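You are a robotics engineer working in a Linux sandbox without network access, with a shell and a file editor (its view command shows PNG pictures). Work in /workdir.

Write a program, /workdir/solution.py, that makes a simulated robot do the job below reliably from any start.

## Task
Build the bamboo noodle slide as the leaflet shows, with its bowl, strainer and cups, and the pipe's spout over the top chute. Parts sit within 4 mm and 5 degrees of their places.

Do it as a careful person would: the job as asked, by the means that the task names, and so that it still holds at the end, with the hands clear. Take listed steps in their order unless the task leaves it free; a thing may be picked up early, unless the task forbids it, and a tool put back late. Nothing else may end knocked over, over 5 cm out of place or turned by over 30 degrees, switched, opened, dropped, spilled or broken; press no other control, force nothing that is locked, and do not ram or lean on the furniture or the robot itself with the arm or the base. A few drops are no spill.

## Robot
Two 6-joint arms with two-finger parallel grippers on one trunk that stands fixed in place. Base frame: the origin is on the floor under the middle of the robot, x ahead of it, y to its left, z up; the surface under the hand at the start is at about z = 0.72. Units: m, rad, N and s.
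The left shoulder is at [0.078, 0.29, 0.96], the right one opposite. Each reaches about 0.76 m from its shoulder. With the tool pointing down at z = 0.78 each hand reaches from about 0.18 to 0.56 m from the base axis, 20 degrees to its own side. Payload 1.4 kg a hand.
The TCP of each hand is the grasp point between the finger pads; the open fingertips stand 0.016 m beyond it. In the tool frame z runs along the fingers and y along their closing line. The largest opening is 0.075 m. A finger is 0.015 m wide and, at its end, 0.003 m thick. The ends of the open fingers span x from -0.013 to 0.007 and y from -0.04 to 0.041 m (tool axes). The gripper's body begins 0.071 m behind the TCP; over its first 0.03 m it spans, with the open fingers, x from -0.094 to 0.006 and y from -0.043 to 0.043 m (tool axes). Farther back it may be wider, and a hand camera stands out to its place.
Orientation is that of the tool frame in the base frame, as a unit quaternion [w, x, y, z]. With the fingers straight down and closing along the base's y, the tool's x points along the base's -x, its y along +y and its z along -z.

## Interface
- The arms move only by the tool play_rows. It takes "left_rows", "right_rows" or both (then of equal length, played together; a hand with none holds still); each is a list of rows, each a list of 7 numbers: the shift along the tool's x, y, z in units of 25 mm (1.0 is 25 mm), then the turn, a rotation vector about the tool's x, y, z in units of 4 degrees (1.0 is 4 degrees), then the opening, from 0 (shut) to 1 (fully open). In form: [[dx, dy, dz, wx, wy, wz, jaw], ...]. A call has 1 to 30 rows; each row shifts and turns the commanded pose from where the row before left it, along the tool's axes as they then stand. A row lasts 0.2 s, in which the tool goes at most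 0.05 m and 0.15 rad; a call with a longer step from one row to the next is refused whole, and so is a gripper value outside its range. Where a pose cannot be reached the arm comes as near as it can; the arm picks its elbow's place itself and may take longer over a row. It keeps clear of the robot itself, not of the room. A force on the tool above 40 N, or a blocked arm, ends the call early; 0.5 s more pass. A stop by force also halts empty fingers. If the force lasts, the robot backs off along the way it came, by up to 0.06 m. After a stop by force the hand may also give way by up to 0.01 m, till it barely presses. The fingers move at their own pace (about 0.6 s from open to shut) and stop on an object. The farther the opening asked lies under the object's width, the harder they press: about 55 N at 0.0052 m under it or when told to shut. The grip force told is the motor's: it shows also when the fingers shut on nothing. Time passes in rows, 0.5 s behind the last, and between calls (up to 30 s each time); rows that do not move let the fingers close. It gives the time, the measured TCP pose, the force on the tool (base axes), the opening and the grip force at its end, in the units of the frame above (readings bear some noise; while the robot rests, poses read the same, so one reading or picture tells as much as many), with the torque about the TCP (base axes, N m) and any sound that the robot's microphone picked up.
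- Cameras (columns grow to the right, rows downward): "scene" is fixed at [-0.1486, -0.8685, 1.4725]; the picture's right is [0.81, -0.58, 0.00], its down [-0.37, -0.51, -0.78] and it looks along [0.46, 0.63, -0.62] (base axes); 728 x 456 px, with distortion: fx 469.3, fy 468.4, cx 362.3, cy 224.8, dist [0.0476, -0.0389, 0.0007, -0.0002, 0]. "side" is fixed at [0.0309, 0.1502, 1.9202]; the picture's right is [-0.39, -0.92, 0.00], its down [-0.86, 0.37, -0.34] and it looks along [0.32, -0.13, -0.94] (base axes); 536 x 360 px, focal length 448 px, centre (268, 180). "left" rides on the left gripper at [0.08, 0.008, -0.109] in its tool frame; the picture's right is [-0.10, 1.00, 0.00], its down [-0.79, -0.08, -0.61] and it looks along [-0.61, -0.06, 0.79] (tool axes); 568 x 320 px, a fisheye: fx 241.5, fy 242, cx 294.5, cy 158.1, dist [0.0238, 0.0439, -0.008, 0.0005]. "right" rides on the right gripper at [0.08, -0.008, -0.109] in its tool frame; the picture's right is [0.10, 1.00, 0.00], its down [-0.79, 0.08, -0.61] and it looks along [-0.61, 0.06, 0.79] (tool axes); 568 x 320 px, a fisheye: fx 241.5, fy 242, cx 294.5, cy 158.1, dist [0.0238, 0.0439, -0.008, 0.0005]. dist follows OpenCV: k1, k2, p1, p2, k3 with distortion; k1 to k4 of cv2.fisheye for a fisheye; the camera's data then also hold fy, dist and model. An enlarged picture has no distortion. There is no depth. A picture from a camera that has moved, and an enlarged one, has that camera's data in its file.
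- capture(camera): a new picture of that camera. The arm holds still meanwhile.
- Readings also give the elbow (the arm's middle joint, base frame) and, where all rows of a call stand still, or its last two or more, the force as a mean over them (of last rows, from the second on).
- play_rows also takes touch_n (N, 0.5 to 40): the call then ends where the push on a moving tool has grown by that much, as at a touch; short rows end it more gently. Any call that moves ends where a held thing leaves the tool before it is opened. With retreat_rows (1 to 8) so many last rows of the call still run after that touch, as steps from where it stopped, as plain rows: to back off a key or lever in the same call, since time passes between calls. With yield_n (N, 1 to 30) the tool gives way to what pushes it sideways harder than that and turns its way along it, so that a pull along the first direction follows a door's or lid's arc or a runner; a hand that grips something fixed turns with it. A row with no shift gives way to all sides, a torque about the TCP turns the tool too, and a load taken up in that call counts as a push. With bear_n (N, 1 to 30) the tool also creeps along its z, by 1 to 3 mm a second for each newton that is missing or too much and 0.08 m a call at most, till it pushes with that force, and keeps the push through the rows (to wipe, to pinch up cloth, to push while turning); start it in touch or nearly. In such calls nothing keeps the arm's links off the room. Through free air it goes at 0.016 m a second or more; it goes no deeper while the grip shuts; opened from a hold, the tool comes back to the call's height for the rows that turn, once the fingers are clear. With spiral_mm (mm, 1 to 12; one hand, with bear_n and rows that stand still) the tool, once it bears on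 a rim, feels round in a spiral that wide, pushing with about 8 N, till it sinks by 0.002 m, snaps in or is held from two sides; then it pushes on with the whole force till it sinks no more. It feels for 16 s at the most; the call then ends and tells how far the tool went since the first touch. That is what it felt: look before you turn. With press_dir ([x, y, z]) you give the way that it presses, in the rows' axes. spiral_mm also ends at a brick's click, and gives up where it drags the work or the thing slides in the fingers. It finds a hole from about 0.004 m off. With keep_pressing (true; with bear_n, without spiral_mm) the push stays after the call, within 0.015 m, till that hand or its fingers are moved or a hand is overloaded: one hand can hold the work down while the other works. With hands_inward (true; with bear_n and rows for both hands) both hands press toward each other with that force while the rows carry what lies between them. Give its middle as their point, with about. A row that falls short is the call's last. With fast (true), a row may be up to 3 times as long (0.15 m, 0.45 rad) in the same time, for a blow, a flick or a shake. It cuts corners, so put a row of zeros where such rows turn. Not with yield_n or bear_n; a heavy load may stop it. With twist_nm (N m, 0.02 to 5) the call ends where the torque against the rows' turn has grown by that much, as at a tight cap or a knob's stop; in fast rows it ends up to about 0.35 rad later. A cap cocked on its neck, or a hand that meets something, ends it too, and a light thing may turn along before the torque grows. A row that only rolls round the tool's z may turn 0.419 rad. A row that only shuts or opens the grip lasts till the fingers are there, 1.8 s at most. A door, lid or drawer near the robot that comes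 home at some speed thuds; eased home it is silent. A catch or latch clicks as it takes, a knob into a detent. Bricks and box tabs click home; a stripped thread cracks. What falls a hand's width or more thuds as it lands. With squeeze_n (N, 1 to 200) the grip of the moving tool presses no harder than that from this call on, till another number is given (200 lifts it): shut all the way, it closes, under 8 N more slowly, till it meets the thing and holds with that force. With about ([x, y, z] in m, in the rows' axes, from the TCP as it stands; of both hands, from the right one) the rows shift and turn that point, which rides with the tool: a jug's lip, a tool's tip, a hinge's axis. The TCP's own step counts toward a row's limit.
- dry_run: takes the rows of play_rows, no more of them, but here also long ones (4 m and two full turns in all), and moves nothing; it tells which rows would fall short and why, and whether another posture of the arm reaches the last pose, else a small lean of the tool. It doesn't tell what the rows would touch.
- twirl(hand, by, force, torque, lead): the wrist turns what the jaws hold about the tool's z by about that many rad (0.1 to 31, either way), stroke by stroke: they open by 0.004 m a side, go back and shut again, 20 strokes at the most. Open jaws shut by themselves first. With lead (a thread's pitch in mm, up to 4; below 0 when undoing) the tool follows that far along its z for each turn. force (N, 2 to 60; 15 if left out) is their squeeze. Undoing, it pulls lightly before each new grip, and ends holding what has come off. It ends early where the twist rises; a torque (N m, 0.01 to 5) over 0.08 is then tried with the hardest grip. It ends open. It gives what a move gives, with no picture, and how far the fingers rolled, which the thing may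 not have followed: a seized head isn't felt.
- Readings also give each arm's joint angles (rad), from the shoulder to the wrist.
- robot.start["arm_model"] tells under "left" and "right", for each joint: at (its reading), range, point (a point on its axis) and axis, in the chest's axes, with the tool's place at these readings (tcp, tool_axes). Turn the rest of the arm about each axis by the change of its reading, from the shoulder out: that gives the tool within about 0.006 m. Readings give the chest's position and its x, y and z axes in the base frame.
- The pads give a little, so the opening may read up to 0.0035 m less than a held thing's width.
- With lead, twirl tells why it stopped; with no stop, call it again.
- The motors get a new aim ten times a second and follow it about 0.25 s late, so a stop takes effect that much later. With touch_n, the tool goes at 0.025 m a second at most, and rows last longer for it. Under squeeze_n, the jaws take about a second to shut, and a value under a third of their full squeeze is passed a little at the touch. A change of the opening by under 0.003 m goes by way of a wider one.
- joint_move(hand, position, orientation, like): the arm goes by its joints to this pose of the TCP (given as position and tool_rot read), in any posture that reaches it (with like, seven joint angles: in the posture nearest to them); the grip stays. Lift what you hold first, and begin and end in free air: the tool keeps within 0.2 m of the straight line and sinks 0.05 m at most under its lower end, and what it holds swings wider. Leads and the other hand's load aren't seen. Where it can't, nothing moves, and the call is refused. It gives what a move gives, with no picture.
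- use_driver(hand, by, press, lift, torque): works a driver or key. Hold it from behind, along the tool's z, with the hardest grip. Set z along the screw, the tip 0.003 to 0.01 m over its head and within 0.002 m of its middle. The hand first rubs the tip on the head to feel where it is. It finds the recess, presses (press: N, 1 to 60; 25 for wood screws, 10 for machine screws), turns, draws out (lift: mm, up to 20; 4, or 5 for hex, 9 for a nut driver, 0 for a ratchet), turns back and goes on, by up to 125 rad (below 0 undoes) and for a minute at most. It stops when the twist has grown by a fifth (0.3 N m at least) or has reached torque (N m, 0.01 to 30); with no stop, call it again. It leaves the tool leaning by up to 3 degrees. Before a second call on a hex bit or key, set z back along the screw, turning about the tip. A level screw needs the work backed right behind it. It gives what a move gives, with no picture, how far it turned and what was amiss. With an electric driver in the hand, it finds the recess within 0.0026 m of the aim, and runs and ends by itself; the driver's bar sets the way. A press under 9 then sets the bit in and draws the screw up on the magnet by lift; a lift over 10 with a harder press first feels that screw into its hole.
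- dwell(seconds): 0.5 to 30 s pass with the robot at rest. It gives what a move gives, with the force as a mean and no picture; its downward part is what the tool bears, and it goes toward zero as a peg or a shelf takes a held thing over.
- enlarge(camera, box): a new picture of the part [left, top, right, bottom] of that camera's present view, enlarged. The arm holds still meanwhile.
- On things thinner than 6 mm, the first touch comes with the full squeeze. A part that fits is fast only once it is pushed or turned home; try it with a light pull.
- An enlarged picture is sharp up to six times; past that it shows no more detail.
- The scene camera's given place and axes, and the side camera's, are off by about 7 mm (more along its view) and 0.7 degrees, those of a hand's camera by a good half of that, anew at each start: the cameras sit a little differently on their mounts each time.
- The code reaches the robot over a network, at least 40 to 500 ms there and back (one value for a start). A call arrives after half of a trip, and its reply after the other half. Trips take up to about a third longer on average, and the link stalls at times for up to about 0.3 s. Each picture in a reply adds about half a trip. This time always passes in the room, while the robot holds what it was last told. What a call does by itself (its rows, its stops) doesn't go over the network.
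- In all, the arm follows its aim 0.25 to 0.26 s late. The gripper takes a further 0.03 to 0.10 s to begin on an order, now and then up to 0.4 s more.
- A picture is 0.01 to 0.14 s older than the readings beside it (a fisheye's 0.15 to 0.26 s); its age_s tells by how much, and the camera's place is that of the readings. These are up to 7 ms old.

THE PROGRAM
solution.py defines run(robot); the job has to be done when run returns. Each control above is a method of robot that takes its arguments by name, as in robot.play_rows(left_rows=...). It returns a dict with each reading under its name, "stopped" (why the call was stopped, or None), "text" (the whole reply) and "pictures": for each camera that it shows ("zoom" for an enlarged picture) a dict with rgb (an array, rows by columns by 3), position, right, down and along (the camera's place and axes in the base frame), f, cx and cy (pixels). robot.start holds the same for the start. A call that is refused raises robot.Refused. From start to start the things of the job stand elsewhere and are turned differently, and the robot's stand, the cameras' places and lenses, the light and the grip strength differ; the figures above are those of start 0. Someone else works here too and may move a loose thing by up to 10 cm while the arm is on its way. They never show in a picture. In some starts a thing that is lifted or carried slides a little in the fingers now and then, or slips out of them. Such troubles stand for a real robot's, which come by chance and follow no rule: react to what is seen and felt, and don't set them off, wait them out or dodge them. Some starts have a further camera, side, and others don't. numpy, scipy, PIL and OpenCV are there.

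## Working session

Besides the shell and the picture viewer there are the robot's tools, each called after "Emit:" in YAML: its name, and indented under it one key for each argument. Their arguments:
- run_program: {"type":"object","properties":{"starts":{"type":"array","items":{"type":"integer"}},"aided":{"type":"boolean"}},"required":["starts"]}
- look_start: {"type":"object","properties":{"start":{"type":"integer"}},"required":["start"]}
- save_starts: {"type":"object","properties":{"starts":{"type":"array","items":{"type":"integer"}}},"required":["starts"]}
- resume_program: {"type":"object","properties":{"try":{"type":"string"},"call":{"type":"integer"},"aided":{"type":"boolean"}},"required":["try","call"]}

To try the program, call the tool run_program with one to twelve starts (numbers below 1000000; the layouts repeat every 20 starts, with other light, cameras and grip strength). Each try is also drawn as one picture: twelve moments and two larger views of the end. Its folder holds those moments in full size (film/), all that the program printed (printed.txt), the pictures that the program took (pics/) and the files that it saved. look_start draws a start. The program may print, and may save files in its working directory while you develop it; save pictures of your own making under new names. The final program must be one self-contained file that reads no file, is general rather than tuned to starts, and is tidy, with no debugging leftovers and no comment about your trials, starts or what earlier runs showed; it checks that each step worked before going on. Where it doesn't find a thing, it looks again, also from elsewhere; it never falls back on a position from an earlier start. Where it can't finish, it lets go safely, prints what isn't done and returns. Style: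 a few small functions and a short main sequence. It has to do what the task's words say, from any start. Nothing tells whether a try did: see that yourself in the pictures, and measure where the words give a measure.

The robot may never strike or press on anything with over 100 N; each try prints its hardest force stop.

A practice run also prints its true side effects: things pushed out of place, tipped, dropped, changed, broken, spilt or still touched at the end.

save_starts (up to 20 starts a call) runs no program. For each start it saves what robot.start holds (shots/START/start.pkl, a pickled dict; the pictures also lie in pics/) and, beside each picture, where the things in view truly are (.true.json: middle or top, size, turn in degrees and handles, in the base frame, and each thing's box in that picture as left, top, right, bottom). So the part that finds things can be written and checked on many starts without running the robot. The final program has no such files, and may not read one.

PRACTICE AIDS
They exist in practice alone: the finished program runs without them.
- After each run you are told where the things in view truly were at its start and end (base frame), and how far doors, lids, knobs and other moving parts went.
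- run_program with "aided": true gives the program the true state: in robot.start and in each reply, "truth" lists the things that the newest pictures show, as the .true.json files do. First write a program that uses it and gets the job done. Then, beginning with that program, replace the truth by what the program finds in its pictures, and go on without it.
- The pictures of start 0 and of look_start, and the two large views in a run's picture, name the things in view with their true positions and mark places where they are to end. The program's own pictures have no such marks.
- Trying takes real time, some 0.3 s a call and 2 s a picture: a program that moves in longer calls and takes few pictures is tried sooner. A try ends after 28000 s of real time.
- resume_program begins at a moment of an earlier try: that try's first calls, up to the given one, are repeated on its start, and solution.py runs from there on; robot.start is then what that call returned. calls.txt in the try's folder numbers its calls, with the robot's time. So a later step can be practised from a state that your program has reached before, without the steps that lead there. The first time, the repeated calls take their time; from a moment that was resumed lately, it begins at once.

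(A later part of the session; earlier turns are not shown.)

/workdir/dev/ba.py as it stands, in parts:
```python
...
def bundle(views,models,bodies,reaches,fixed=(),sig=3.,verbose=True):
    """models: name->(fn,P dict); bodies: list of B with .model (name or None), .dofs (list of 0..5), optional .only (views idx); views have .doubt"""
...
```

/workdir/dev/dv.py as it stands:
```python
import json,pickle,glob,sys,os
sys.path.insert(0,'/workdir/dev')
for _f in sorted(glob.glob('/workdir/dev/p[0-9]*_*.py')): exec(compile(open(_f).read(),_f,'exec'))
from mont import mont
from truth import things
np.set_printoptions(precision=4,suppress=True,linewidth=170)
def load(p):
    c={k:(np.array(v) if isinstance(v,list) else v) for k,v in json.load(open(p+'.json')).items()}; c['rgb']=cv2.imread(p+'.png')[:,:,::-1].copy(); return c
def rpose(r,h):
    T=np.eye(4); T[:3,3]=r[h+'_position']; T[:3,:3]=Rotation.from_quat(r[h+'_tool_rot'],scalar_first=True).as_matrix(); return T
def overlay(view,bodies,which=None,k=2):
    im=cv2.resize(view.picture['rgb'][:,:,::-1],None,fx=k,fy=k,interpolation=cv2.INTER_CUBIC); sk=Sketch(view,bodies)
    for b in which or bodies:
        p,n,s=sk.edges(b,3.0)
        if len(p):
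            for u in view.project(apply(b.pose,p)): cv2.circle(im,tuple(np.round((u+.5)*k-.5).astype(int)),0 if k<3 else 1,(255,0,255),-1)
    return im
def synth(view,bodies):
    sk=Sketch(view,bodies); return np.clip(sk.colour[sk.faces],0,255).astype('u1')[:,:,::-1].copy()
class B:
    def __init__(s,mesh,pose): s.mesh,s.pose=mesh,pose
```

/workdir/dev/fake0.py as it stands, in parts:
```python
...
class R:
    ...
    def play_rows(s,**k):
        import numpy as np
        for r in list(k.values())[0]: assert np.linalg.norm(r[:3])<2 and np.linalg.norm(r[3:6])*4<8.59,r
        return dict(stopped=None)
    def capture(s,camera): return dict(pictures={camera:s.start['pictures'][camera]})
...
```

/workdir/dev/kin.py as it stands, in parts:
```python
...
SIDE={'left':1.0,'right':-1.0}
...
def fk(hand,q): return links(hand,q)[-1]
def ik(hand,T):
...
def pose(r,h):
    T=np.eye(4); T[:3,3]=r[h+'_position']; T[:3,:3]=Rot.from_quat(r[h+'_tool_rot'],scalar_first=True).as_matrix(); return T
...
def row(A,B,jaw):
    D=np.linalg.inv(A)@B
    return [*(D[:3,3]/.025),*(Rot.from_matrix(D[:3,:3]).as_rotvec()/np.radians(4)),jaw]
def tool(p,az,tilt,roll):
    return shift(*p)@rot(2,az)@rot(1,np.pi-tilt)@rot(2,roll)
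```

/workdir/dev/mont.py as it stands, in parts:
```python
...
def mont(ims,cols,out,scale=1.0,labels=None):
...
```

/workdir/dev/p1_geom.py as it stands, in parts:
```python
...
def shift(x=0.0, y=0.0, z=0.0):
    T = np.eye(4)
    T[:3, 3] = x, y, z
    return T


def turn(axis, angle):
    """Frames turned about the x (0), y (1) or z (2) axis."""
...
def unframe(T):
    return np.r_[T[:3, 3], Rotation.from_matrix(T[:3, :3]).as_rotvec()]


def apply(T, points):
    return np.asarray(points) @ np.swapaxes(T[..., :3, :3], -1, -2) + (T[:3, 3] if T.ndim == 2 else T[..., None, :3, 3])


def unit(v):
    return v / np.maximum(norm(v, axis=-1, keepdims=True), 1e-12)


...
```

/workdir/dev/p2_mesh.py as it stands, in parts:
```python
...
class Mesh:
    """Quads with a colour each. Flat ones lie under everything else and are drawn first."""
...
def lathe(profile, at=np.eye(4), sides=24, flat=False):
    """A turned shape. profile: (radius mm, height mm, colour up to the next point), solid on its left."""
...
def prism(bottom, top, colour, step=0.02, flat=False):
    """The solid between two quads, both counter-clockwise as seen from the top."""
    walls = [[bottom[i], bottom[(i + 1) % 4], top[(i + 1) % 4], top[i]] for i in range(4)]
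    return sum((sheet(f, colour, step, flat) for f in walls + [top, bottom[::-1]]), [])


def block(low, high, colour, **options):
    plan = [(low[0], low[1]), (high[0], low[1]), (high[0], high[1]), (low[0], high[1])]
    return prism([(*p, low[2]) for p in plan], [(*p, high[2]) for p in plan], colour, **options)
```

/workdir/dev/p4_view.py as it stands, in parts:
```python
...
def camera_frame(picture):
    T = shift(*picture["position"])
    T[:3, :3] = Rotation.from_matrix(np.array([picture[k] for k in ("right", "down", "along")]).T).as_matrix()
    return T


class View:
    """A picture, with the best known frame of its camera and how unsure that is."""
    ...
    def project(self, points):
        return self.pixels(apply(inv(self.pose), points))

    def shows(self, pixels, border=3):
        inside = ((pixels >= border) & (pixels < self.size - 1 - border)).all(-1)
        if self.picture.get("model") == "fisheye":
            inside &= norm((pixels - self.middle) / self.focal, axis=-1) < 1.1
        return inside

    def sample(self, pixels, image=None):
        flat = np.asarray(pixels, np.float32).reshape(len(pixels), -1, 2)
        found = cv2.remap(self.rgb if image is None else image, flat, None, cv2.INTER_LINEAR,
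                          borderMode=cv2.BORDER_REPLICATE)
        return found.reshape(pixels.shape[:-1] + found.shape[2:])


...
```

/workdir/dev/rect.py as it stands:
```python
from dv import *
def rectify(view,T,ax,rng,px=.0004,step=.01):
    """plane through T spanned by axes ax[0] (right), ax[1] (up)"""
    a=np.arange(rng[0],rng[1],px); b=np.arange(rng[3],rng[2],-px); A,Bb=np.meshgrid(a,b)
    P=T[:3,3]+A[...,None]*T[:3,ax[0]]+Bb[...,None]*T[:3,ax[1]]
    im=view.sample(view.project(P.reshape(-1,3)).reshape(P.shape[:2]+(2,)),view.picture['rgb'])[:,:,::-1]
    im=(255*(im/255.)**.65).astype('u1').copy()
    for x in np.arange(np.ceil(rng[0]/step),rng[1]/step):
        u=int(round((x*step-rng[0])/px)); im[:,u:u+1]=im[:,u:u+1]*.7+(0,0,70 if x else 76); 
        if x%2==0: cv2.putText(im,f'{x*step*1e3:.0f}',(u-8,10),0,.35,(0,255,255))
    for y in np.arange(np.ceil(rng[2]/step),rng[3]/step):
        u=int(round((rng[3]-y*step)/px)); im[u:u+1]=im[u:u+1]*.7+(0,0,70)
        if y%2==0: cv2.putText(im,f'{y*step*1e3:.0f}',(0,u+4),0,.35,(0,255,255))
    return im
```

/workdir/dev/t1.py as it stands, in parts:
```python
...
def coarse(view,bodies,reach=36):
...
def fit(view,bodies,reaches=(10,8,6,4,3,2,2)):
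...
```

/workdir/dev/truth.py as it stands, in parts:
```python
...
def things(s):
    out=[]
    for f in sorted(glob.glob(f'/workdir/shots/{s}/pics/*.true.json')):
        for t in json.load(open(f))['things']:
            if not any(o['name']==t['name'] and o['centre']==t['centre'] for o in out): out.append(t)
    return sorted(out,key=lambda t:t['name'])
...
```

View /workdir/v/m.png

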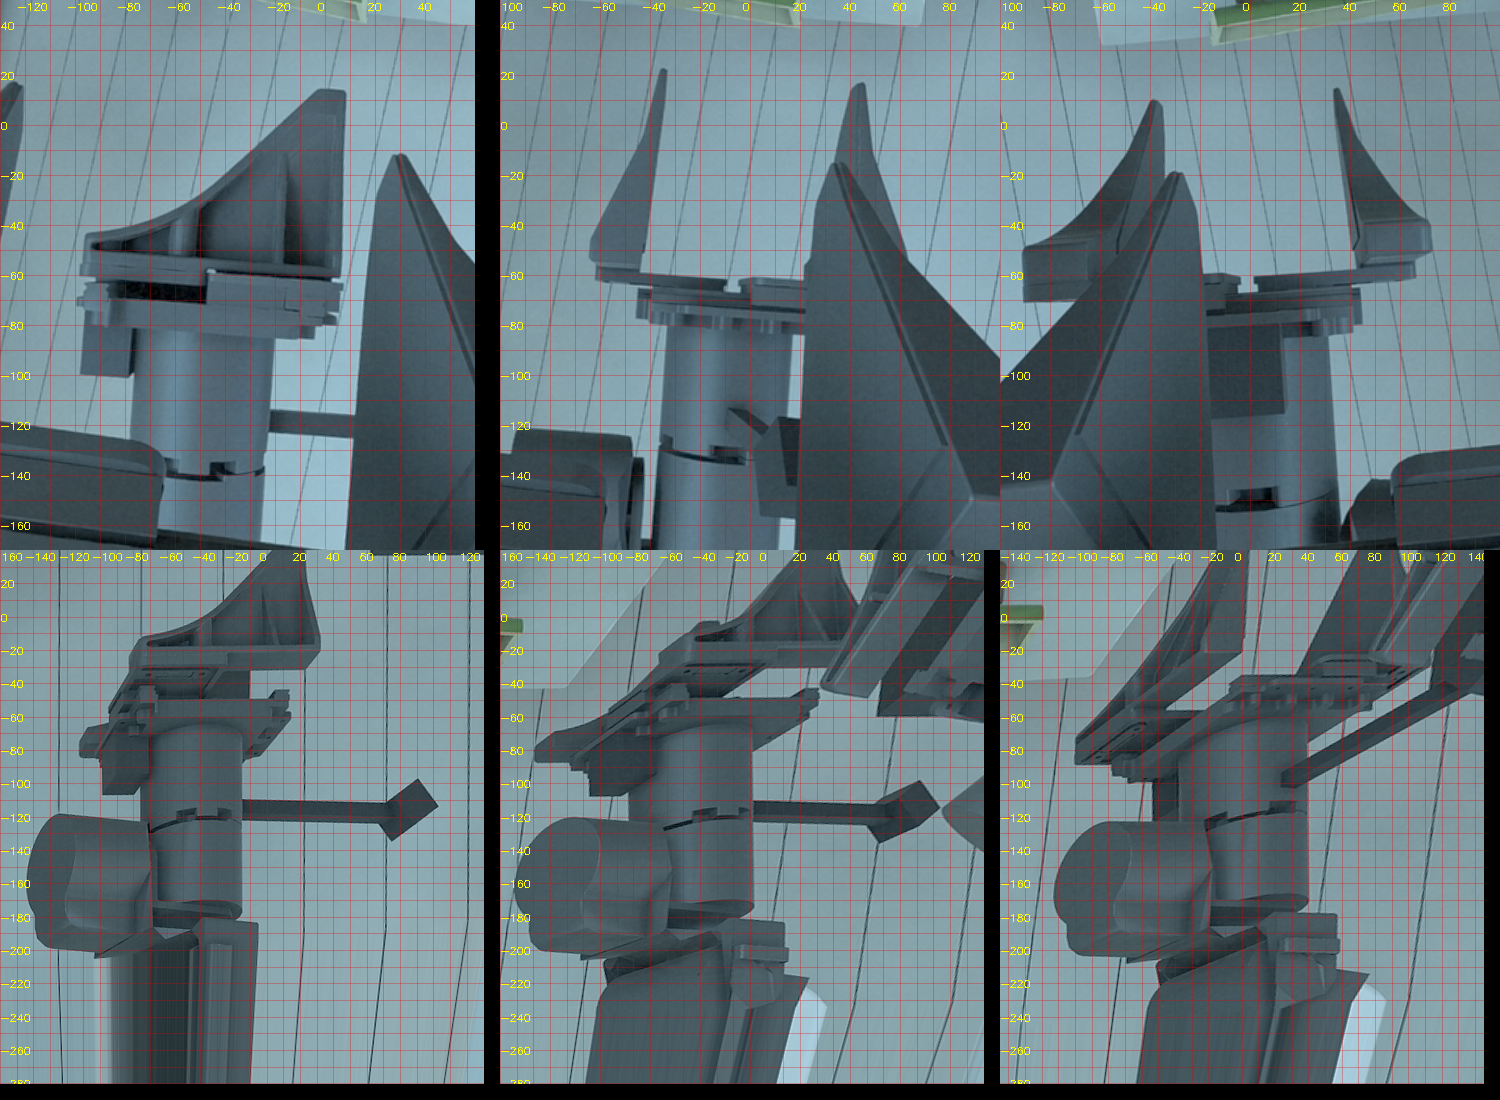

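```bash
cd /workdir/dev
cat > fitshapes.py <<'E'
from ba import *
from t1 import coarse,fit
GREEN,DARK,CREAM,BROWN,INSIDE=(110,145,68),(60,85,42),(235,220,180),(100,68,48),(165,155,105)
BP.update(y1=(-13.57,-1.7),y2=(97.8,65.1),b1=(-109.1,75.75),b2=(20.8,75.7),w=(-175.9,75.7),c1=(-165,-72.1),c2=(-165,-2.1),bowl=(142.4,-51),sock=(18.05,12.4,35,1.2),cup=(27.1,22,24),big=(38,33,24),deck=(19.5,1.5,2))
def cane(P,band,n):
    r,ch,chh=P['r']; a,b=P['band']; h=P['h%d'%n][0]
    pr=[(0,0,GREEN),(r-ch,0,GREEN),(r,chh,GREEN),(r,a,band),(r,b,GREEN)]
    for z in P.get('n%d'%n,()): pr+=[(r,z-P['nw'][0],DARK),(r,z+P['nw'][0],GREEN)]
    return pr+[(r,h,GREEN)],h
def canes(P):
    g=[]
    return g
def post(P,n):
    pr,h=cane(P,[RED,YELLOW,BLUE][n],n); r,z1,r2,z2=P['peg']
    return lathe(pr+[(r,h,CREAM),(r,h+z1,CREAM),(r2,h+z2,CREAM),(0,h+z2,0)])
def pipe(P):
    pr,h=cane(P,WHITE,3); r,z,sl,l=P['spout']
    return lathe(pr+[(0,h,0)])+lathe([(r,9,CREAM),(r,l,CREAM),(0,l,0)],shift(z=z/1000)@turn(1,np.pi/2+np.radians(sl)),16)
def cup(P):
    r0,r1,h,t=P['o']; a,b=P['s']; f=lambda z:r0+(r1-r0)*z/h
    return lathe([(0,0,WHITE),(r0,0,WHITE),(f(a),a,BLUE),(f(b),b,WHITE),(r1,h,(225,)*3),(r1-t,h,dim(WHITE,.75)),(r0-t,5,dim(WHITE,.5)),(0,5,0)],sides=32)
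def bowl(P):
    rf,hf,r0,h0,r1,h,t=P['o']; ri,hi=P['i']; N=(70,90,145)
    return lathe([(0,0,N),(rf,0,N),(rf,hf,N),(r0,h0,N),(r1,h,N),(r1-t,h,(190,195,210)),(ri,hi,(150,150,160)),(0,hi,0)],sides=32)
def strainer(P):
    ro,ri,h,z=P['rim']; a,b,c,d,e=P['b']; W=(140,118,70)
    return lathe([(0,0,W),(a,0,W),(b,c,W),(d,z,PALE),(ro,z,PALE),(ro,h,CREAM),(ri,h,dim(PALE,.8)),(ri,e,W),(b-4,c+2,W),(a-2,3,W),(0,3,0)],sides=32)
def chute(P):
    ro,ri,dep=P['r']; x0,x1,zc,sl=P['l']; fr,fx=P['f']; nx,=P['n']; wall,=P['w']
    T=shift(z=zc/1000)@turn(1,np.radians(sl)); a=np.linspace(0,np.pi,13)
    def arc(r,x,d=None): return np.stack([x+0*a,-r*np.cos(a),-(r-ro+dep)*np.sin(a)],-1)/1000
    def grid(rows,cols): return [(apply(T,np.array(rows)),cols,False)]
    xs=np.r_[np.linspace(x0,nx-.8,9),np.linspace(nx+.8,x1,10)]; xi=np.r_[x0+wall,xs[1:]]
    g=grid([arc(ro,x) for x in xs],[GREEN]*8+[DARK]+[GREEN]*9)
    g+=grid([arc(ro,x1),arc(ri,x1)]+[arc(ri,x) for x in xi[-2::-1]]+[arc(ri,x0+wall)*[1,1,0]],[PALE]+[INSIDE]*18+[dim(INSIDE,.8)])
    g+=grid([arc(ri,x0+wall)*[1,1,0],arc(ro,x0)*[1,1,0],arc(ro,x0)],[PALE,PALE])
    for s in(0,-1):
        rows=[[arc(ri,x)[s] for x in xi],[arc(ro,x)[s] for x in xs]]
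        g+=grid(rows[::-1] if s==0 else rows,[PALE])
    for x in(fx,fx+130):
        top=zc-x*np.tan(np.radians(sl))-dep+1.5
        g+=lathe([(7,8,dim(BROWN,.4)),(7,0,BROWN),(fr,0,BROWN),(fr,top,0)],shift(x/1000))
    return g
def holder(P):
    ro,ri,h=P['s']; dk,=P['d']; dx,dy=P['g']
    g=block((-.052,-.11,0),(.052,.11,dk/1000),PALE,step=.0207,flat=True)
    for i in(-1,1):
        for j in(-3,-1,1,3):
            if (i,j)!=(1,3): g+=lathe([(ro,dk,PALE),(ro,h,PALE),(ri,h,dim(PALE,.7)),(ri,dk,dim(PALE,.5)),(0,dk,0)],shift(i*dx/1000,j*dy/1000))
    return g
C0=dict(r=(12,1.5,2),band=(20,34),nw=(1,),peg=(6,9,4,12.5))
M=dict(b=(board_grids,BP),red=(lambda P:post(P,0),dict(C0,h0=(43,))),yel=(lambda P:post(P,1),dict(C0,h1=(93,),n1=(62,))),blu=(lambda P:post(P,2),dict(C0,h2=(143,),n2=(62,112))),
 pipe=(pipe,dict(r=(12,1.5,2),band=(20,34),nw=(1,),h3=(236,),n3=(60,105,150,195),spout=(6.5,222,8,57))),cup=(cup,dict(o=(21,26,50,2.5),s=(36,41))),bowl=(bowl,dict(o=(31,7,41,8,48,42,2.5),i=(30,10))),
 strainer=(strainer,dict(rim=(50,39,34,27),b=(22,36,12,43,26))),chute=(chute,dict(r=(23,19.5,23),l=(-125,125,50,3),f=(15,-95),n=(-5,),w=(4,))),holder=(holder,dict(s=(18.5,13.5,28),d=(14,),g=(29,29))))
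KEY={'noodle':'b','short':'red','medium':'yel','tall':'blu','bamboo water':'pipe','white':'cup','blue':'bowl','woven':'strainer','bamboo chute':'chute','cane':'holder'}
def bodies_of(ts):
    out=[]
    for t in ts:
        m=[v for k,v in KEY.items() if t['name'].startswith(k)][0]; T=shift(*t['centre'][:2],t['foot_top_z'][0])@turn(2,np.radians(t['yaw']))
        if m=='pipe': T=T@shift(-.0225)
        if t['tilt']>60: T=shift(*t['centre'])@turn(2,np.radians(t['yaw']))@turn(0,np.pi/2)@shift(z=-.028)
        b=B(Mesh(M[m][0](M[m][1])),T); b.model=m; b.dofs=[0,1,5] if m in('pipe','chute','holder','b') else [0,1]
        if t['tilt']>60: b.dofs=[0,2,4]
        out.append(b)
    return out
if __name__=='__main__':
    L=pickle.load(open('/workdir/runs/006_start4/log.pkl','rb')); bs=bodies_of(things(4)); board=[b for b in bs if b.model=='b'][0]
    v=View(L[8]['pic']); coarse(v,[board]); fit(v,[board]); sp=v.pose
    views={i:View(L[i]['pic'],sp.copy(),(.002,.002)) for i in range(9)}
    for i,zs in[(11,[12,13]),(16,[17,18]),(19,[20,21]),(23,[24]),(25,[26,27])]:
        v=View(L[i]['pic']); print(coarse(v,bs),fit(v,bs))
        for z in zs: views[z]=View(L[z]['pic'],v.pose.copy(),(.003,.01))
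    pickle.dump({i:v.pose for i,v in views.items()},open('vp.pkl','wb'))
    mont([synth(views[i],bs)//2+views[i].picture['rgb'][:,:,::-1]//2 for i in(3,1,7,13,12,26)],3,'/workdir/v/m.png',.85)
E
python3 fitshapes.py
```

```text
0.21905749 (np.float64(0.23269552579361363), np.float64(0.40591121496888477))
0.17575288 (np.float64(0.23577144725664795), np.float64(0.4039458575986919))
0.19561598 (np.float64(0.298588616528949), np.float64(0.3886937487767534))
0.21986856 (np.float64(0.30703619251385805), np.float64(0.33936309137176185))
0.26910642 (np.float64(0.292811352411775), np.float64(0.41697079764772915))
```

View /workdir/v/m.png

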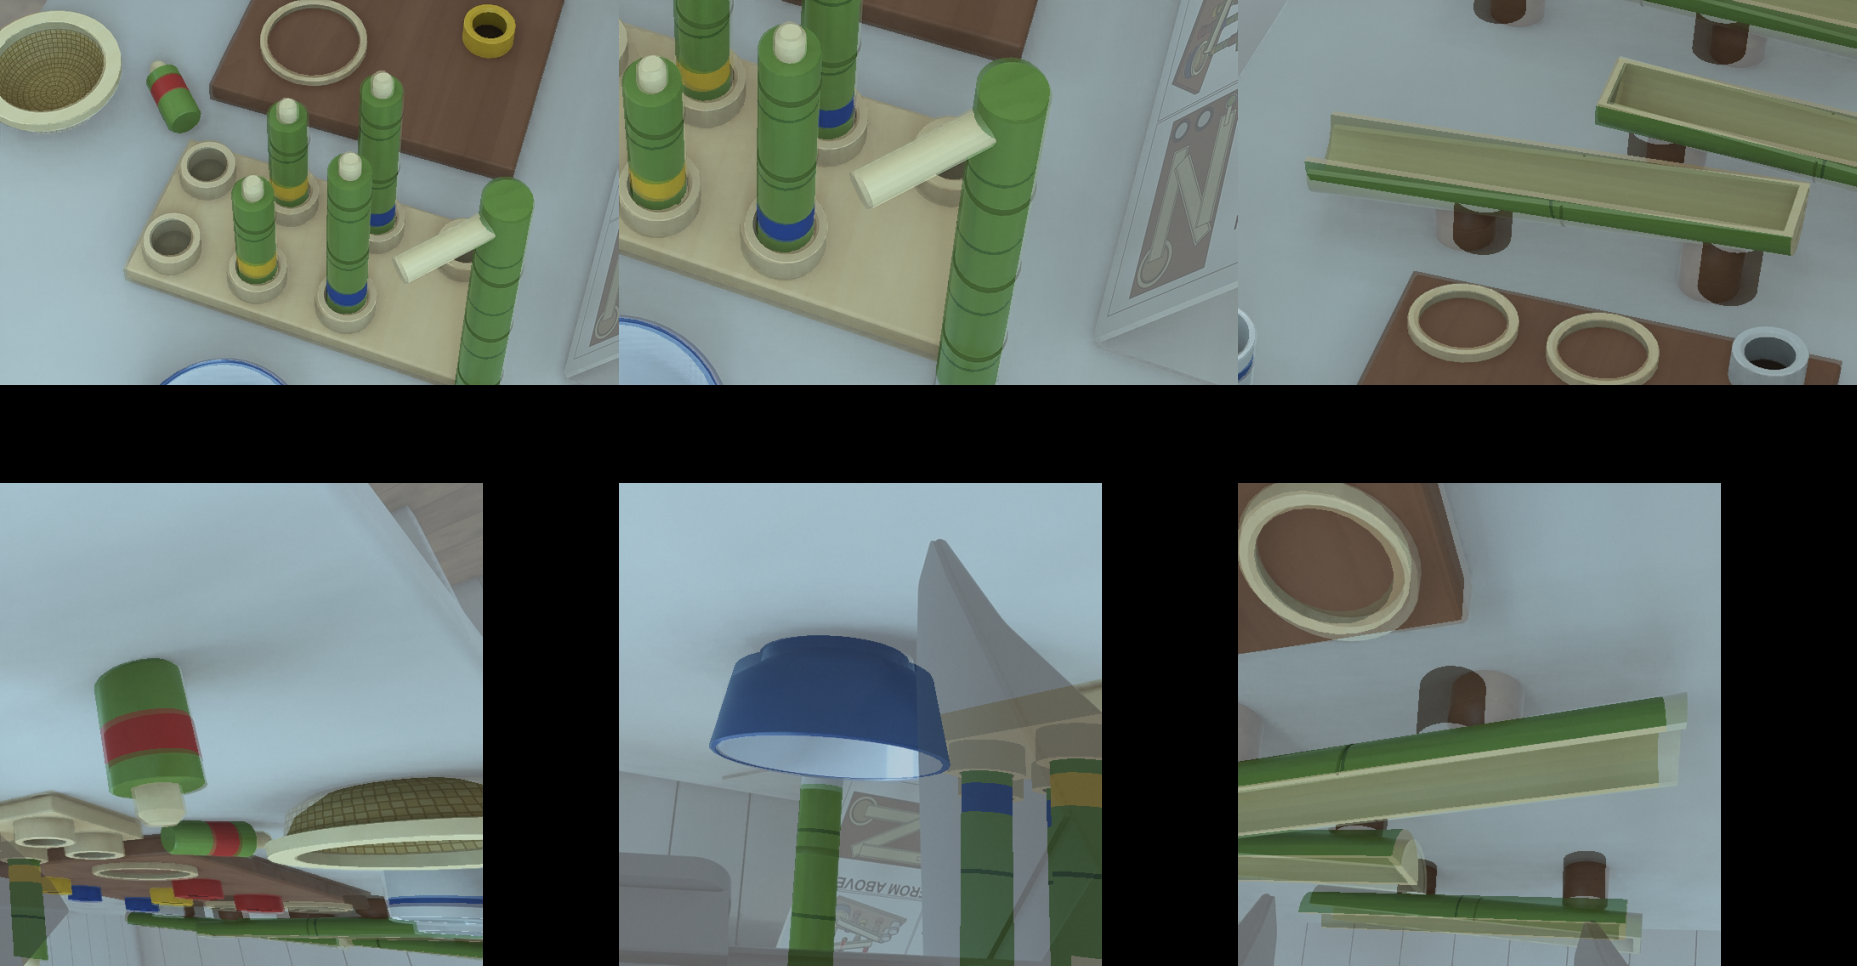

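```bash
cd /workdir/dev; cat > fs2.py <<'E'
from fitshapes import *
from rect import rectify
L=pickle.load(open('/workdir/runs/006_start4/log.pkl','rb')); vp=pickle.load(open('vp.pkl','rb')); bs=bodies_of(things(4))
views={i:View(L[i]['pic'],p) for i,p in vp.items()}
for b in bs:
    if b.model in('pipe','blu','yel'):
        for vi in(1,2,3):
            v=views[vi]; d=unit((v.pose[:3,3]-b.pose[:3,3])*[1,1,0]); z=np.arange(10,236,.5)
            px=v.project(b.pose[:3,3]+d*.012+z[:,None]*Z/1000); g=v.sample(px[None])[0][:,1]; r=g/ndimage.median_filter(g,25)
            print(b.model,vi,[float(a) for a,x,y,ok in zip(z,r,ndimage.minimum_filter(r,15),v.shows(px)) if x==y and x<.85 and ok])
ch=[b for b in bs if b.model=='chute' and abs(b.pose[1,3]-.261)<.01][0]
ims=[rectify(views[i],ch.pose@shift(y=y),(0,2),(-.14,.14,-.01,.07),.0003) for i,y in[(7,.023),(26,.023),(27,.023),(7,0),(26,0),(27,0)]]
mont([ims[i] for i in(0,3,1,4,2,5)],2,'/workdir/v/m.png')
E
python3 fs2.py
```

```text
pipe 1 [68.0, 123.0, 177.5]
pipe 2 [69.5, 122.5, 177.0]
pipe 3 [123.5, 178.0]
yel 1 [12.0, 68.5]
yel 2 []
yel 3 [12.5, 69.5, 100.5, 142.0, 154.0, 198.5]
yel 1 [13.0, 69.5]
yel 2 [13.0]
yel 3 [13.0, 70.0, 193.0]
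blu 1 [11.0, 68.0]
blu 2 []
blu 3 [11.5, 68.5, 123.5, 149.0]
blu 1 [11.5, 68.0, 122.5, 150.5]
blu 2 [11.0]
blu 3 [11.5, 68.5, 123.5, 150.5, 191.0]
```

View /workdir/v/m.png

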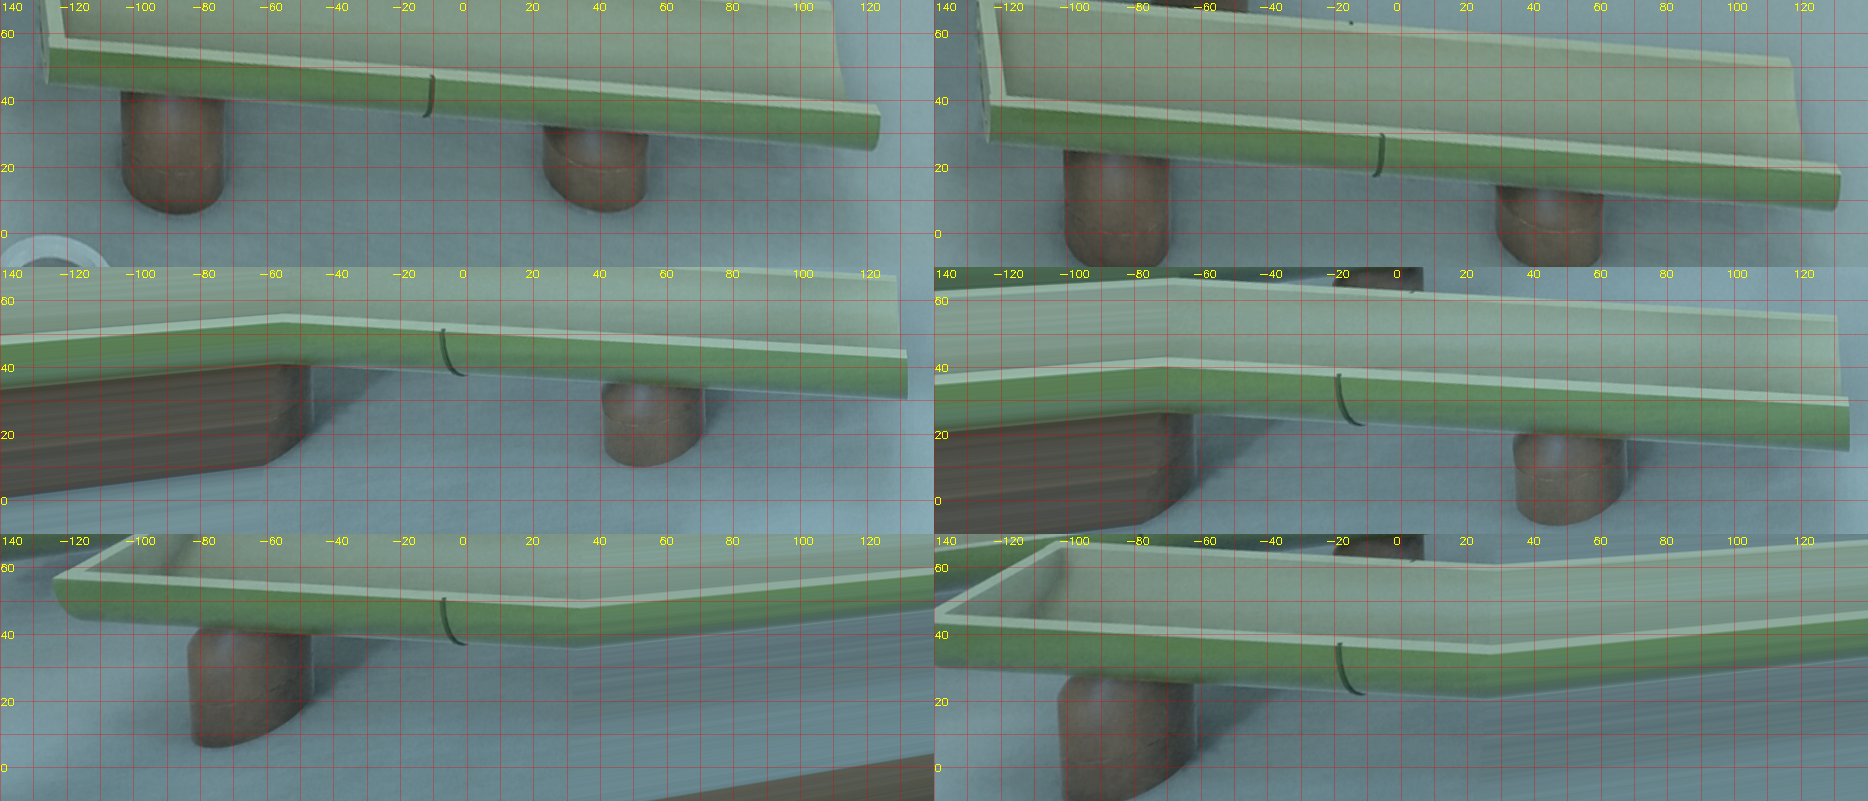

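```bash
cd /workdir/dev; python3 - <<'E'
s=open('fitshapes.py').read()
s=s.replace("a=np.linspace(0,np.pi,13)","a=np.radians(np.linspace(90-dep,90+dep,13))").replace("-r*np.cos(a),-(r-ro+dep)*np.sin(a)],-1)/1000","-r*np.cos(a),-r*np.sin(a)],-1)/1000\n    def lid(r,x): p=arc(r,x); p[:,2]=p[0,2]; return p")
s=s.replace("arc(ri,x0+wall)*[1,1,0]","lid(ri,x0+wall)").replace("arc(ro,x0)*[1,1,0]","lid(ro,x0)").replace("-dep+1.5","-ro+3")
s=s.replace("r=(23,19.5,23),l=(-125,125,50,3),f=(15,-95),n=(-5,)","r=(23.5,20,78),l=(-125,125,52.5,4),f=(15,-85),n=(-7,)").replace("n1=(62,)","n1=(68.5,)").replace("n2=(62,112)","n2=(68.5,123.5)").replace("n3=(60,105,150,195)","n3=(68.5,123.5,178)")
open('fitshapes.py','w').write(s)
E
cat > fs3.py <<'E'
from fitshapes import *
def finger(P,s,gap):
    rows=[(16,-4,7,0,2.5),(-8,-26,7,.6,7.5),(-28,-45,7,1.8,15),(-46,-94,7,3,24),(-58,-94,7,3,24)]
    rects=[np.array([(a,s*(gap/2+c),z),(b,s*(gap/2+c),z),(b,s*(gap/2+d),z),(a,s*(gap/2+d),z)][::int(s)])/1000 for z,a,b,c,d in rows]
    return sum((prism(lo,hi,(60,60,60),.03) for hi,lo in zip(rects,rects[1:])),[])
def grip(gap): return finger(0,1,gap)+finger(0,-1,gap)+block((-.094,-.062,-.071),(.006,.062,-.056),(60,60,60),step=.03)+block((-.094,-.043,-.082),(.006,.043,-.071),(60,60,60),step=.03)+lathe([(29,-200,(60,60,60)),(29,-82,0)],shift(-.044),12)
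if __name__=='__main__':
  L=pickle.load(open('/workdir/runs/006_start4/log.pkl','rb')); vp=pickle.load(open('vp.pkl','rb')); bs=bodies_of(things(4))
  views={i:View(L[i]['pic'],p,(.002,.002) if i<9 else (.01,.03)) for i,p in vp.items()}
  G=Mesh(grip(75))
  for i,v in views.items():
    if i>9: v.blockers=[B(G,v.pose@inv(camera_frame(v.picture))@rpose(L[i]['r'],'right'))]
  for f in ('002','004','005','006'):
    pass
  FX=[('b',k) for k in BP if k not in('sock','cup','big','deck')]+[('b','sock',2),('chute','l',0),('chute','l',1),('pipe','h3'),('cup','o',2),('bowl','o',5),('strainer','rim',2)]
  bundle(list(views.values()),M,bs,[10,8,8,6,6,4,4,3,3,3,2,2,2],FX,sig=1.5)
  for b in bs: print(b.model,unframe(b.pose)[[0,1,5]],end='; ')
  mont([overlay(views[i],bs,k=1) for i in(0,1,6,7,13,12,26,27,20)],3,'/workdir/v/m.png',1)
  pickle.dump(({k:v[1] for k,v in M.items()},{i:v.pose for i,v in views.items()},[b.pose for b in bs]),open('fit1.pkl','wb'))
E
python3 fs3.py
```

```text
rms 0.27 merit 0.37
b dict(r1=(-76.3, -54),r2=(53.7, -54),y1=(-13.57, -1.7),y2=(97.8, 65.1),b1=(-109.1, 75.75),b2=(20.8, 75.7),w=(-175.9, 75.7),c1=(-165, -72.1),c2=(-165, -2.1),bowl=(142.4, -51),sock=(18.06, 12.36, 35.0, 1.58),cup=(27.11, 22.48, 23.99),big=(38.14, 33.41, 23.77),deck=(18.74, 3.37, 4.22),plate=(-200, -108, 200, 108))
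red dict(r=(12.06, 1.6, 3.56),band=(22.1, 36.04),nw=(1.0,),peg=(5.98, 9.12, 3.9, 11.54),h0=(44.15,))
yel dict(r=(11.96, 1.5, 2.0),band=(22.07, 36.12),nw=(1.98,),peg=(5.99, 8.85, 6.02, 8.74),h1=(94.22,),n1=(70.22,))
blu dict(r=(12.03, 1.5, 2.0),band=(22.2, 36.1),nw=(1.98,),peg=(6.01, 8.93, 4.38, 11.18),h2=(143.74,),n2=(70.24, 124.85))
pipe dict(r=(12.01, 1.5, 1.96),band=(23.41, 35.24),nw=(1.94,),h3=(236,),n3=(71.39, 125.85, 180.34),spout=(6.6, 223.56, 8.94, 57.68))
cup dict(o=(21.24, 26.01, 50.0, 3.15),s=(35.94, 41.83))
bowl dict(o=(32.82, 7.0, 38.77, 9.23, 49.01, 42.0, 2.97),i=(28.49, 4.5))
strainer dict(rim=(49.99, 39.59, 34.0, 26.19),b=(28.57, 36.37, 11.91, 43.36, 26.47))
chute dict(r=(23.08, 19.02, 88.89),l=(-125.0, 125.0, 46.49, 5.03),f=(15.62, -85.21),n=(-9.76,),w=(4.62,))
holder dict(s=(17.96, 13.53, 27.93),d=(13.97,),g=(29.02, 28.98))
chute [0.5188 0.2613 3.1353]; chute [ 0.6521  0.3388 -0.0077]; chute [0.529  0.4725 0.0005]; pipe [ 0.6973 -0.3698 -2.3739]; bowl [ 0.5713 -0.4418  1.6755]; holder [ 0.5785 -0.2978 -1.5842]; yel [ 0.5499 -0.2683 -1.5882]; yel [ 0.5491 -0.3263 -1.5882]; b [ 0.5722  0.001  -1.5708]; red [ 0.3705 -0.4446  1.7104]; red [ 0.4597 -0.2306 -1.7623]; blu [ 0.6077 -0.2691 -1.5882]; blu [ 0.607  -0.327  -1.5882]; cup [ 0.3955  0.0839 -2.9147]; cup [ 0.3825 -0.0445  0.5061]; strainer [ 0.359  -0.2317 -2.0071]; 
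```

View /workdir/v/m.png

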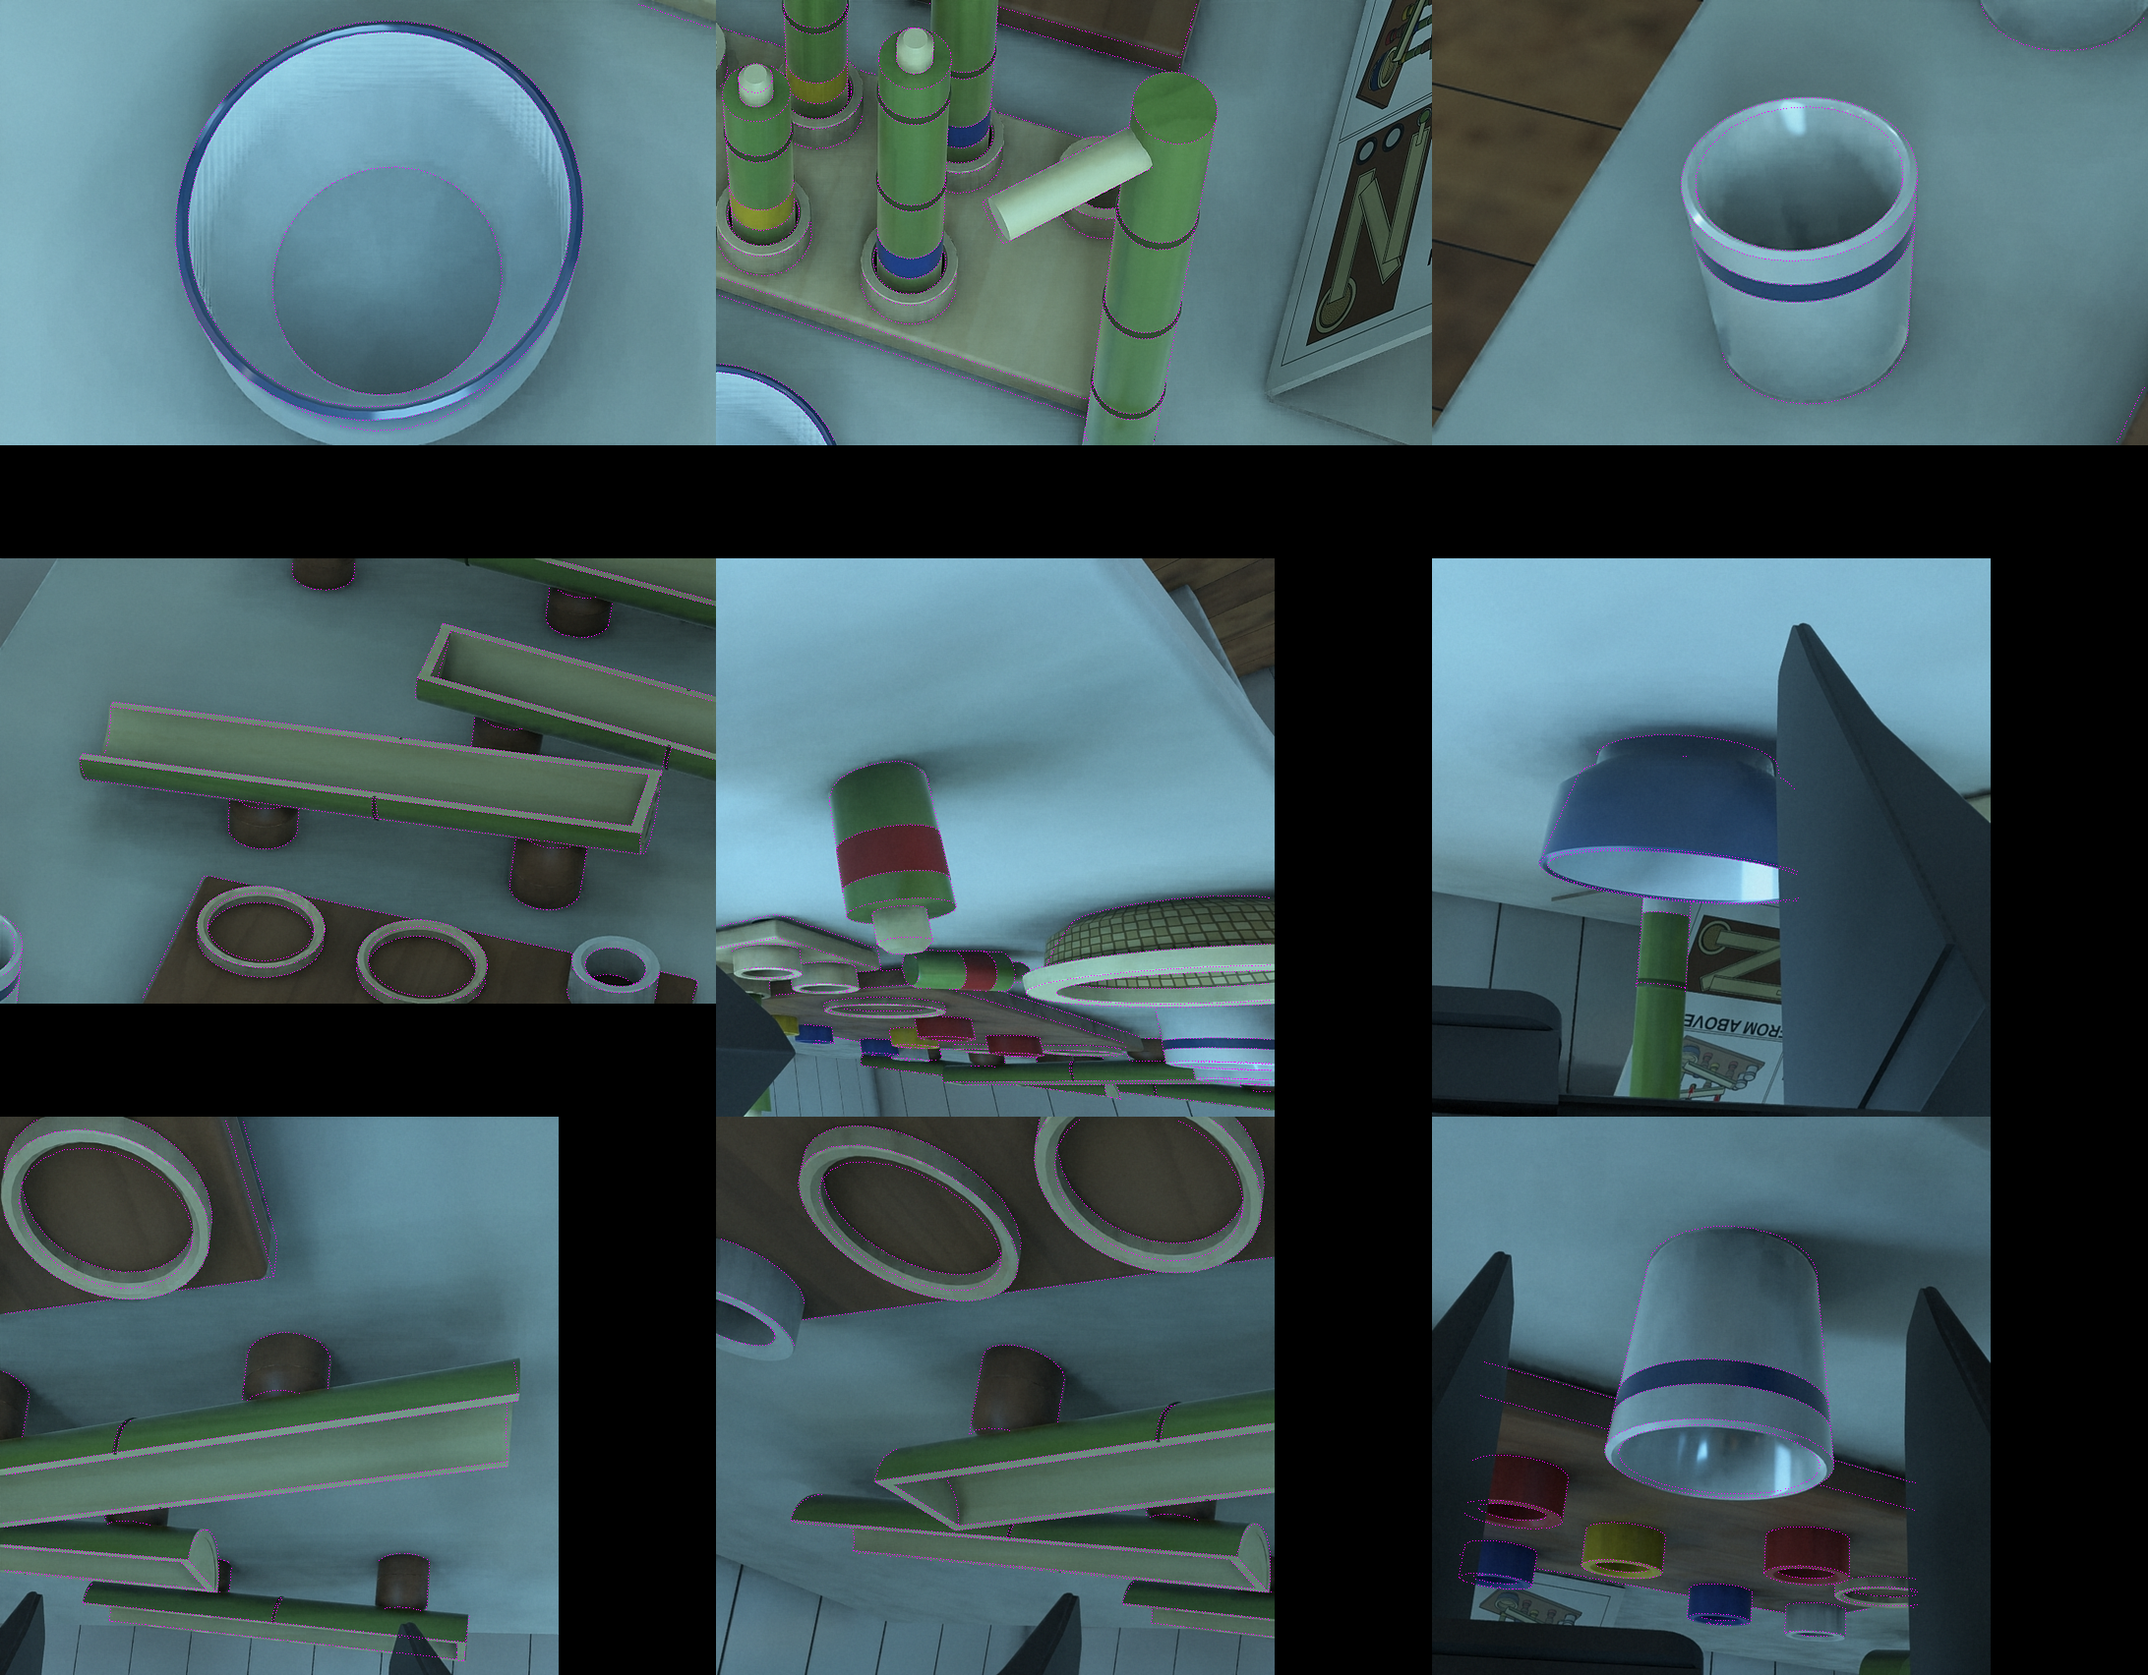

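```bash
cd /workdir
cat > dev/exp3.py <<'E'
import pickle
def run(robot):
    log=[]; rng=np.random.default_rng(1); cmd={h:ik(h,pose(robot.start,h)) for h in SIDE}
    DB=np.array([8,29,24,24,14,48])/1e3
    def play(h,qs,tag,want=None,pic=False):
        Ts=list(fk(h,np.vstack([cmd[h],qs]))); rows=[row(a,b,1) for a,b in zip(Ts,Ts[1:])]; cmd[h]=np.array(qs[-1])
        for i in range(0,len(rows),30): r=robot.play_rows(**{h+'_rows':rows[i:i+30]})
        e=dict(tag=tag,h=h,cmd=cmd[h].copy(),want=want,r=r); log.append(e)
        if pic: e['pic']=robot.capture(camera=h)['pictures'][h]
        return r
    def go(h,q,tag='go',**k):
        n=int(max(np.abs(q-cmd[h]).max()/.07,2))+1
        return play(h,cmd[h]+(q-cmd[h])*np.linspace(0,1,n+1)[1:,None],tag,**k)
    go('left',np.array([-.6,0.,1.6,1.3,1.57,0]))
    h='right'; go(h,np.array([.3,0,1.45,1.3,1.57,0]))
    for T in(tool([.50,-.10,.84],.4,.3,.3),):
        q=ik(h,T); s=np.sign(ik(h,shift(0,0,-.02)@T)-q+1e-6)
        go(h,ik(h,shift(0,0,.03)@T)-s*DB)
        for k in range(12):
            w=ik(h,shift(0,0,.024-.003*k)@T); play(h,[w+s*DB],'A',w,pic=k%3==2)
        for k in range(8):
            w=ik(h,shift(*rng.normal(0,.002,3))@T); b=w-s*(DB+.01); f=w+s*DB
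            play(h,[b,b,w+s*DB*.5,w+s*DB*.8,f],'B',w,pic=True)
        r=robot.dwell(seconds=2); log.append(dict(tag='dwell',h=h,cmd=cmd[h].copy(),want=w,r=r))
        for k in range(6):
            w=ik(h,shift(*rng.normal(0,.002,3))@T)
            play(h,[w+s*DB*a for a in(1.4,1.4,-1.25,-1.25,1.1,1.1,-1,-1,.9,.9,-.8,-.8,.7,.7,-.6,-.6,0)],'C',w,pic=True)
        for k in range(3):
            w=ik(h,shift(0,0,.02)@T); b=w-s*(DB+.01); play(h,[b,b,w+s*DB*.5,w+s*DB*.8,w+s*DB],'D0',w)
            ws=[ik(h,shift(0,0,z)@T) for z in np.linspace(.02,0,[3,7,15][k])[1:]]; play(h,[w+s*DB for w in ws],'D1',ws[-1],pic=True)
    pickle.dump(log,open('log.pkl','wb'))
E
cat dev/kin.py dev/exp3.py > solution.py
```

```text
(no output)
```

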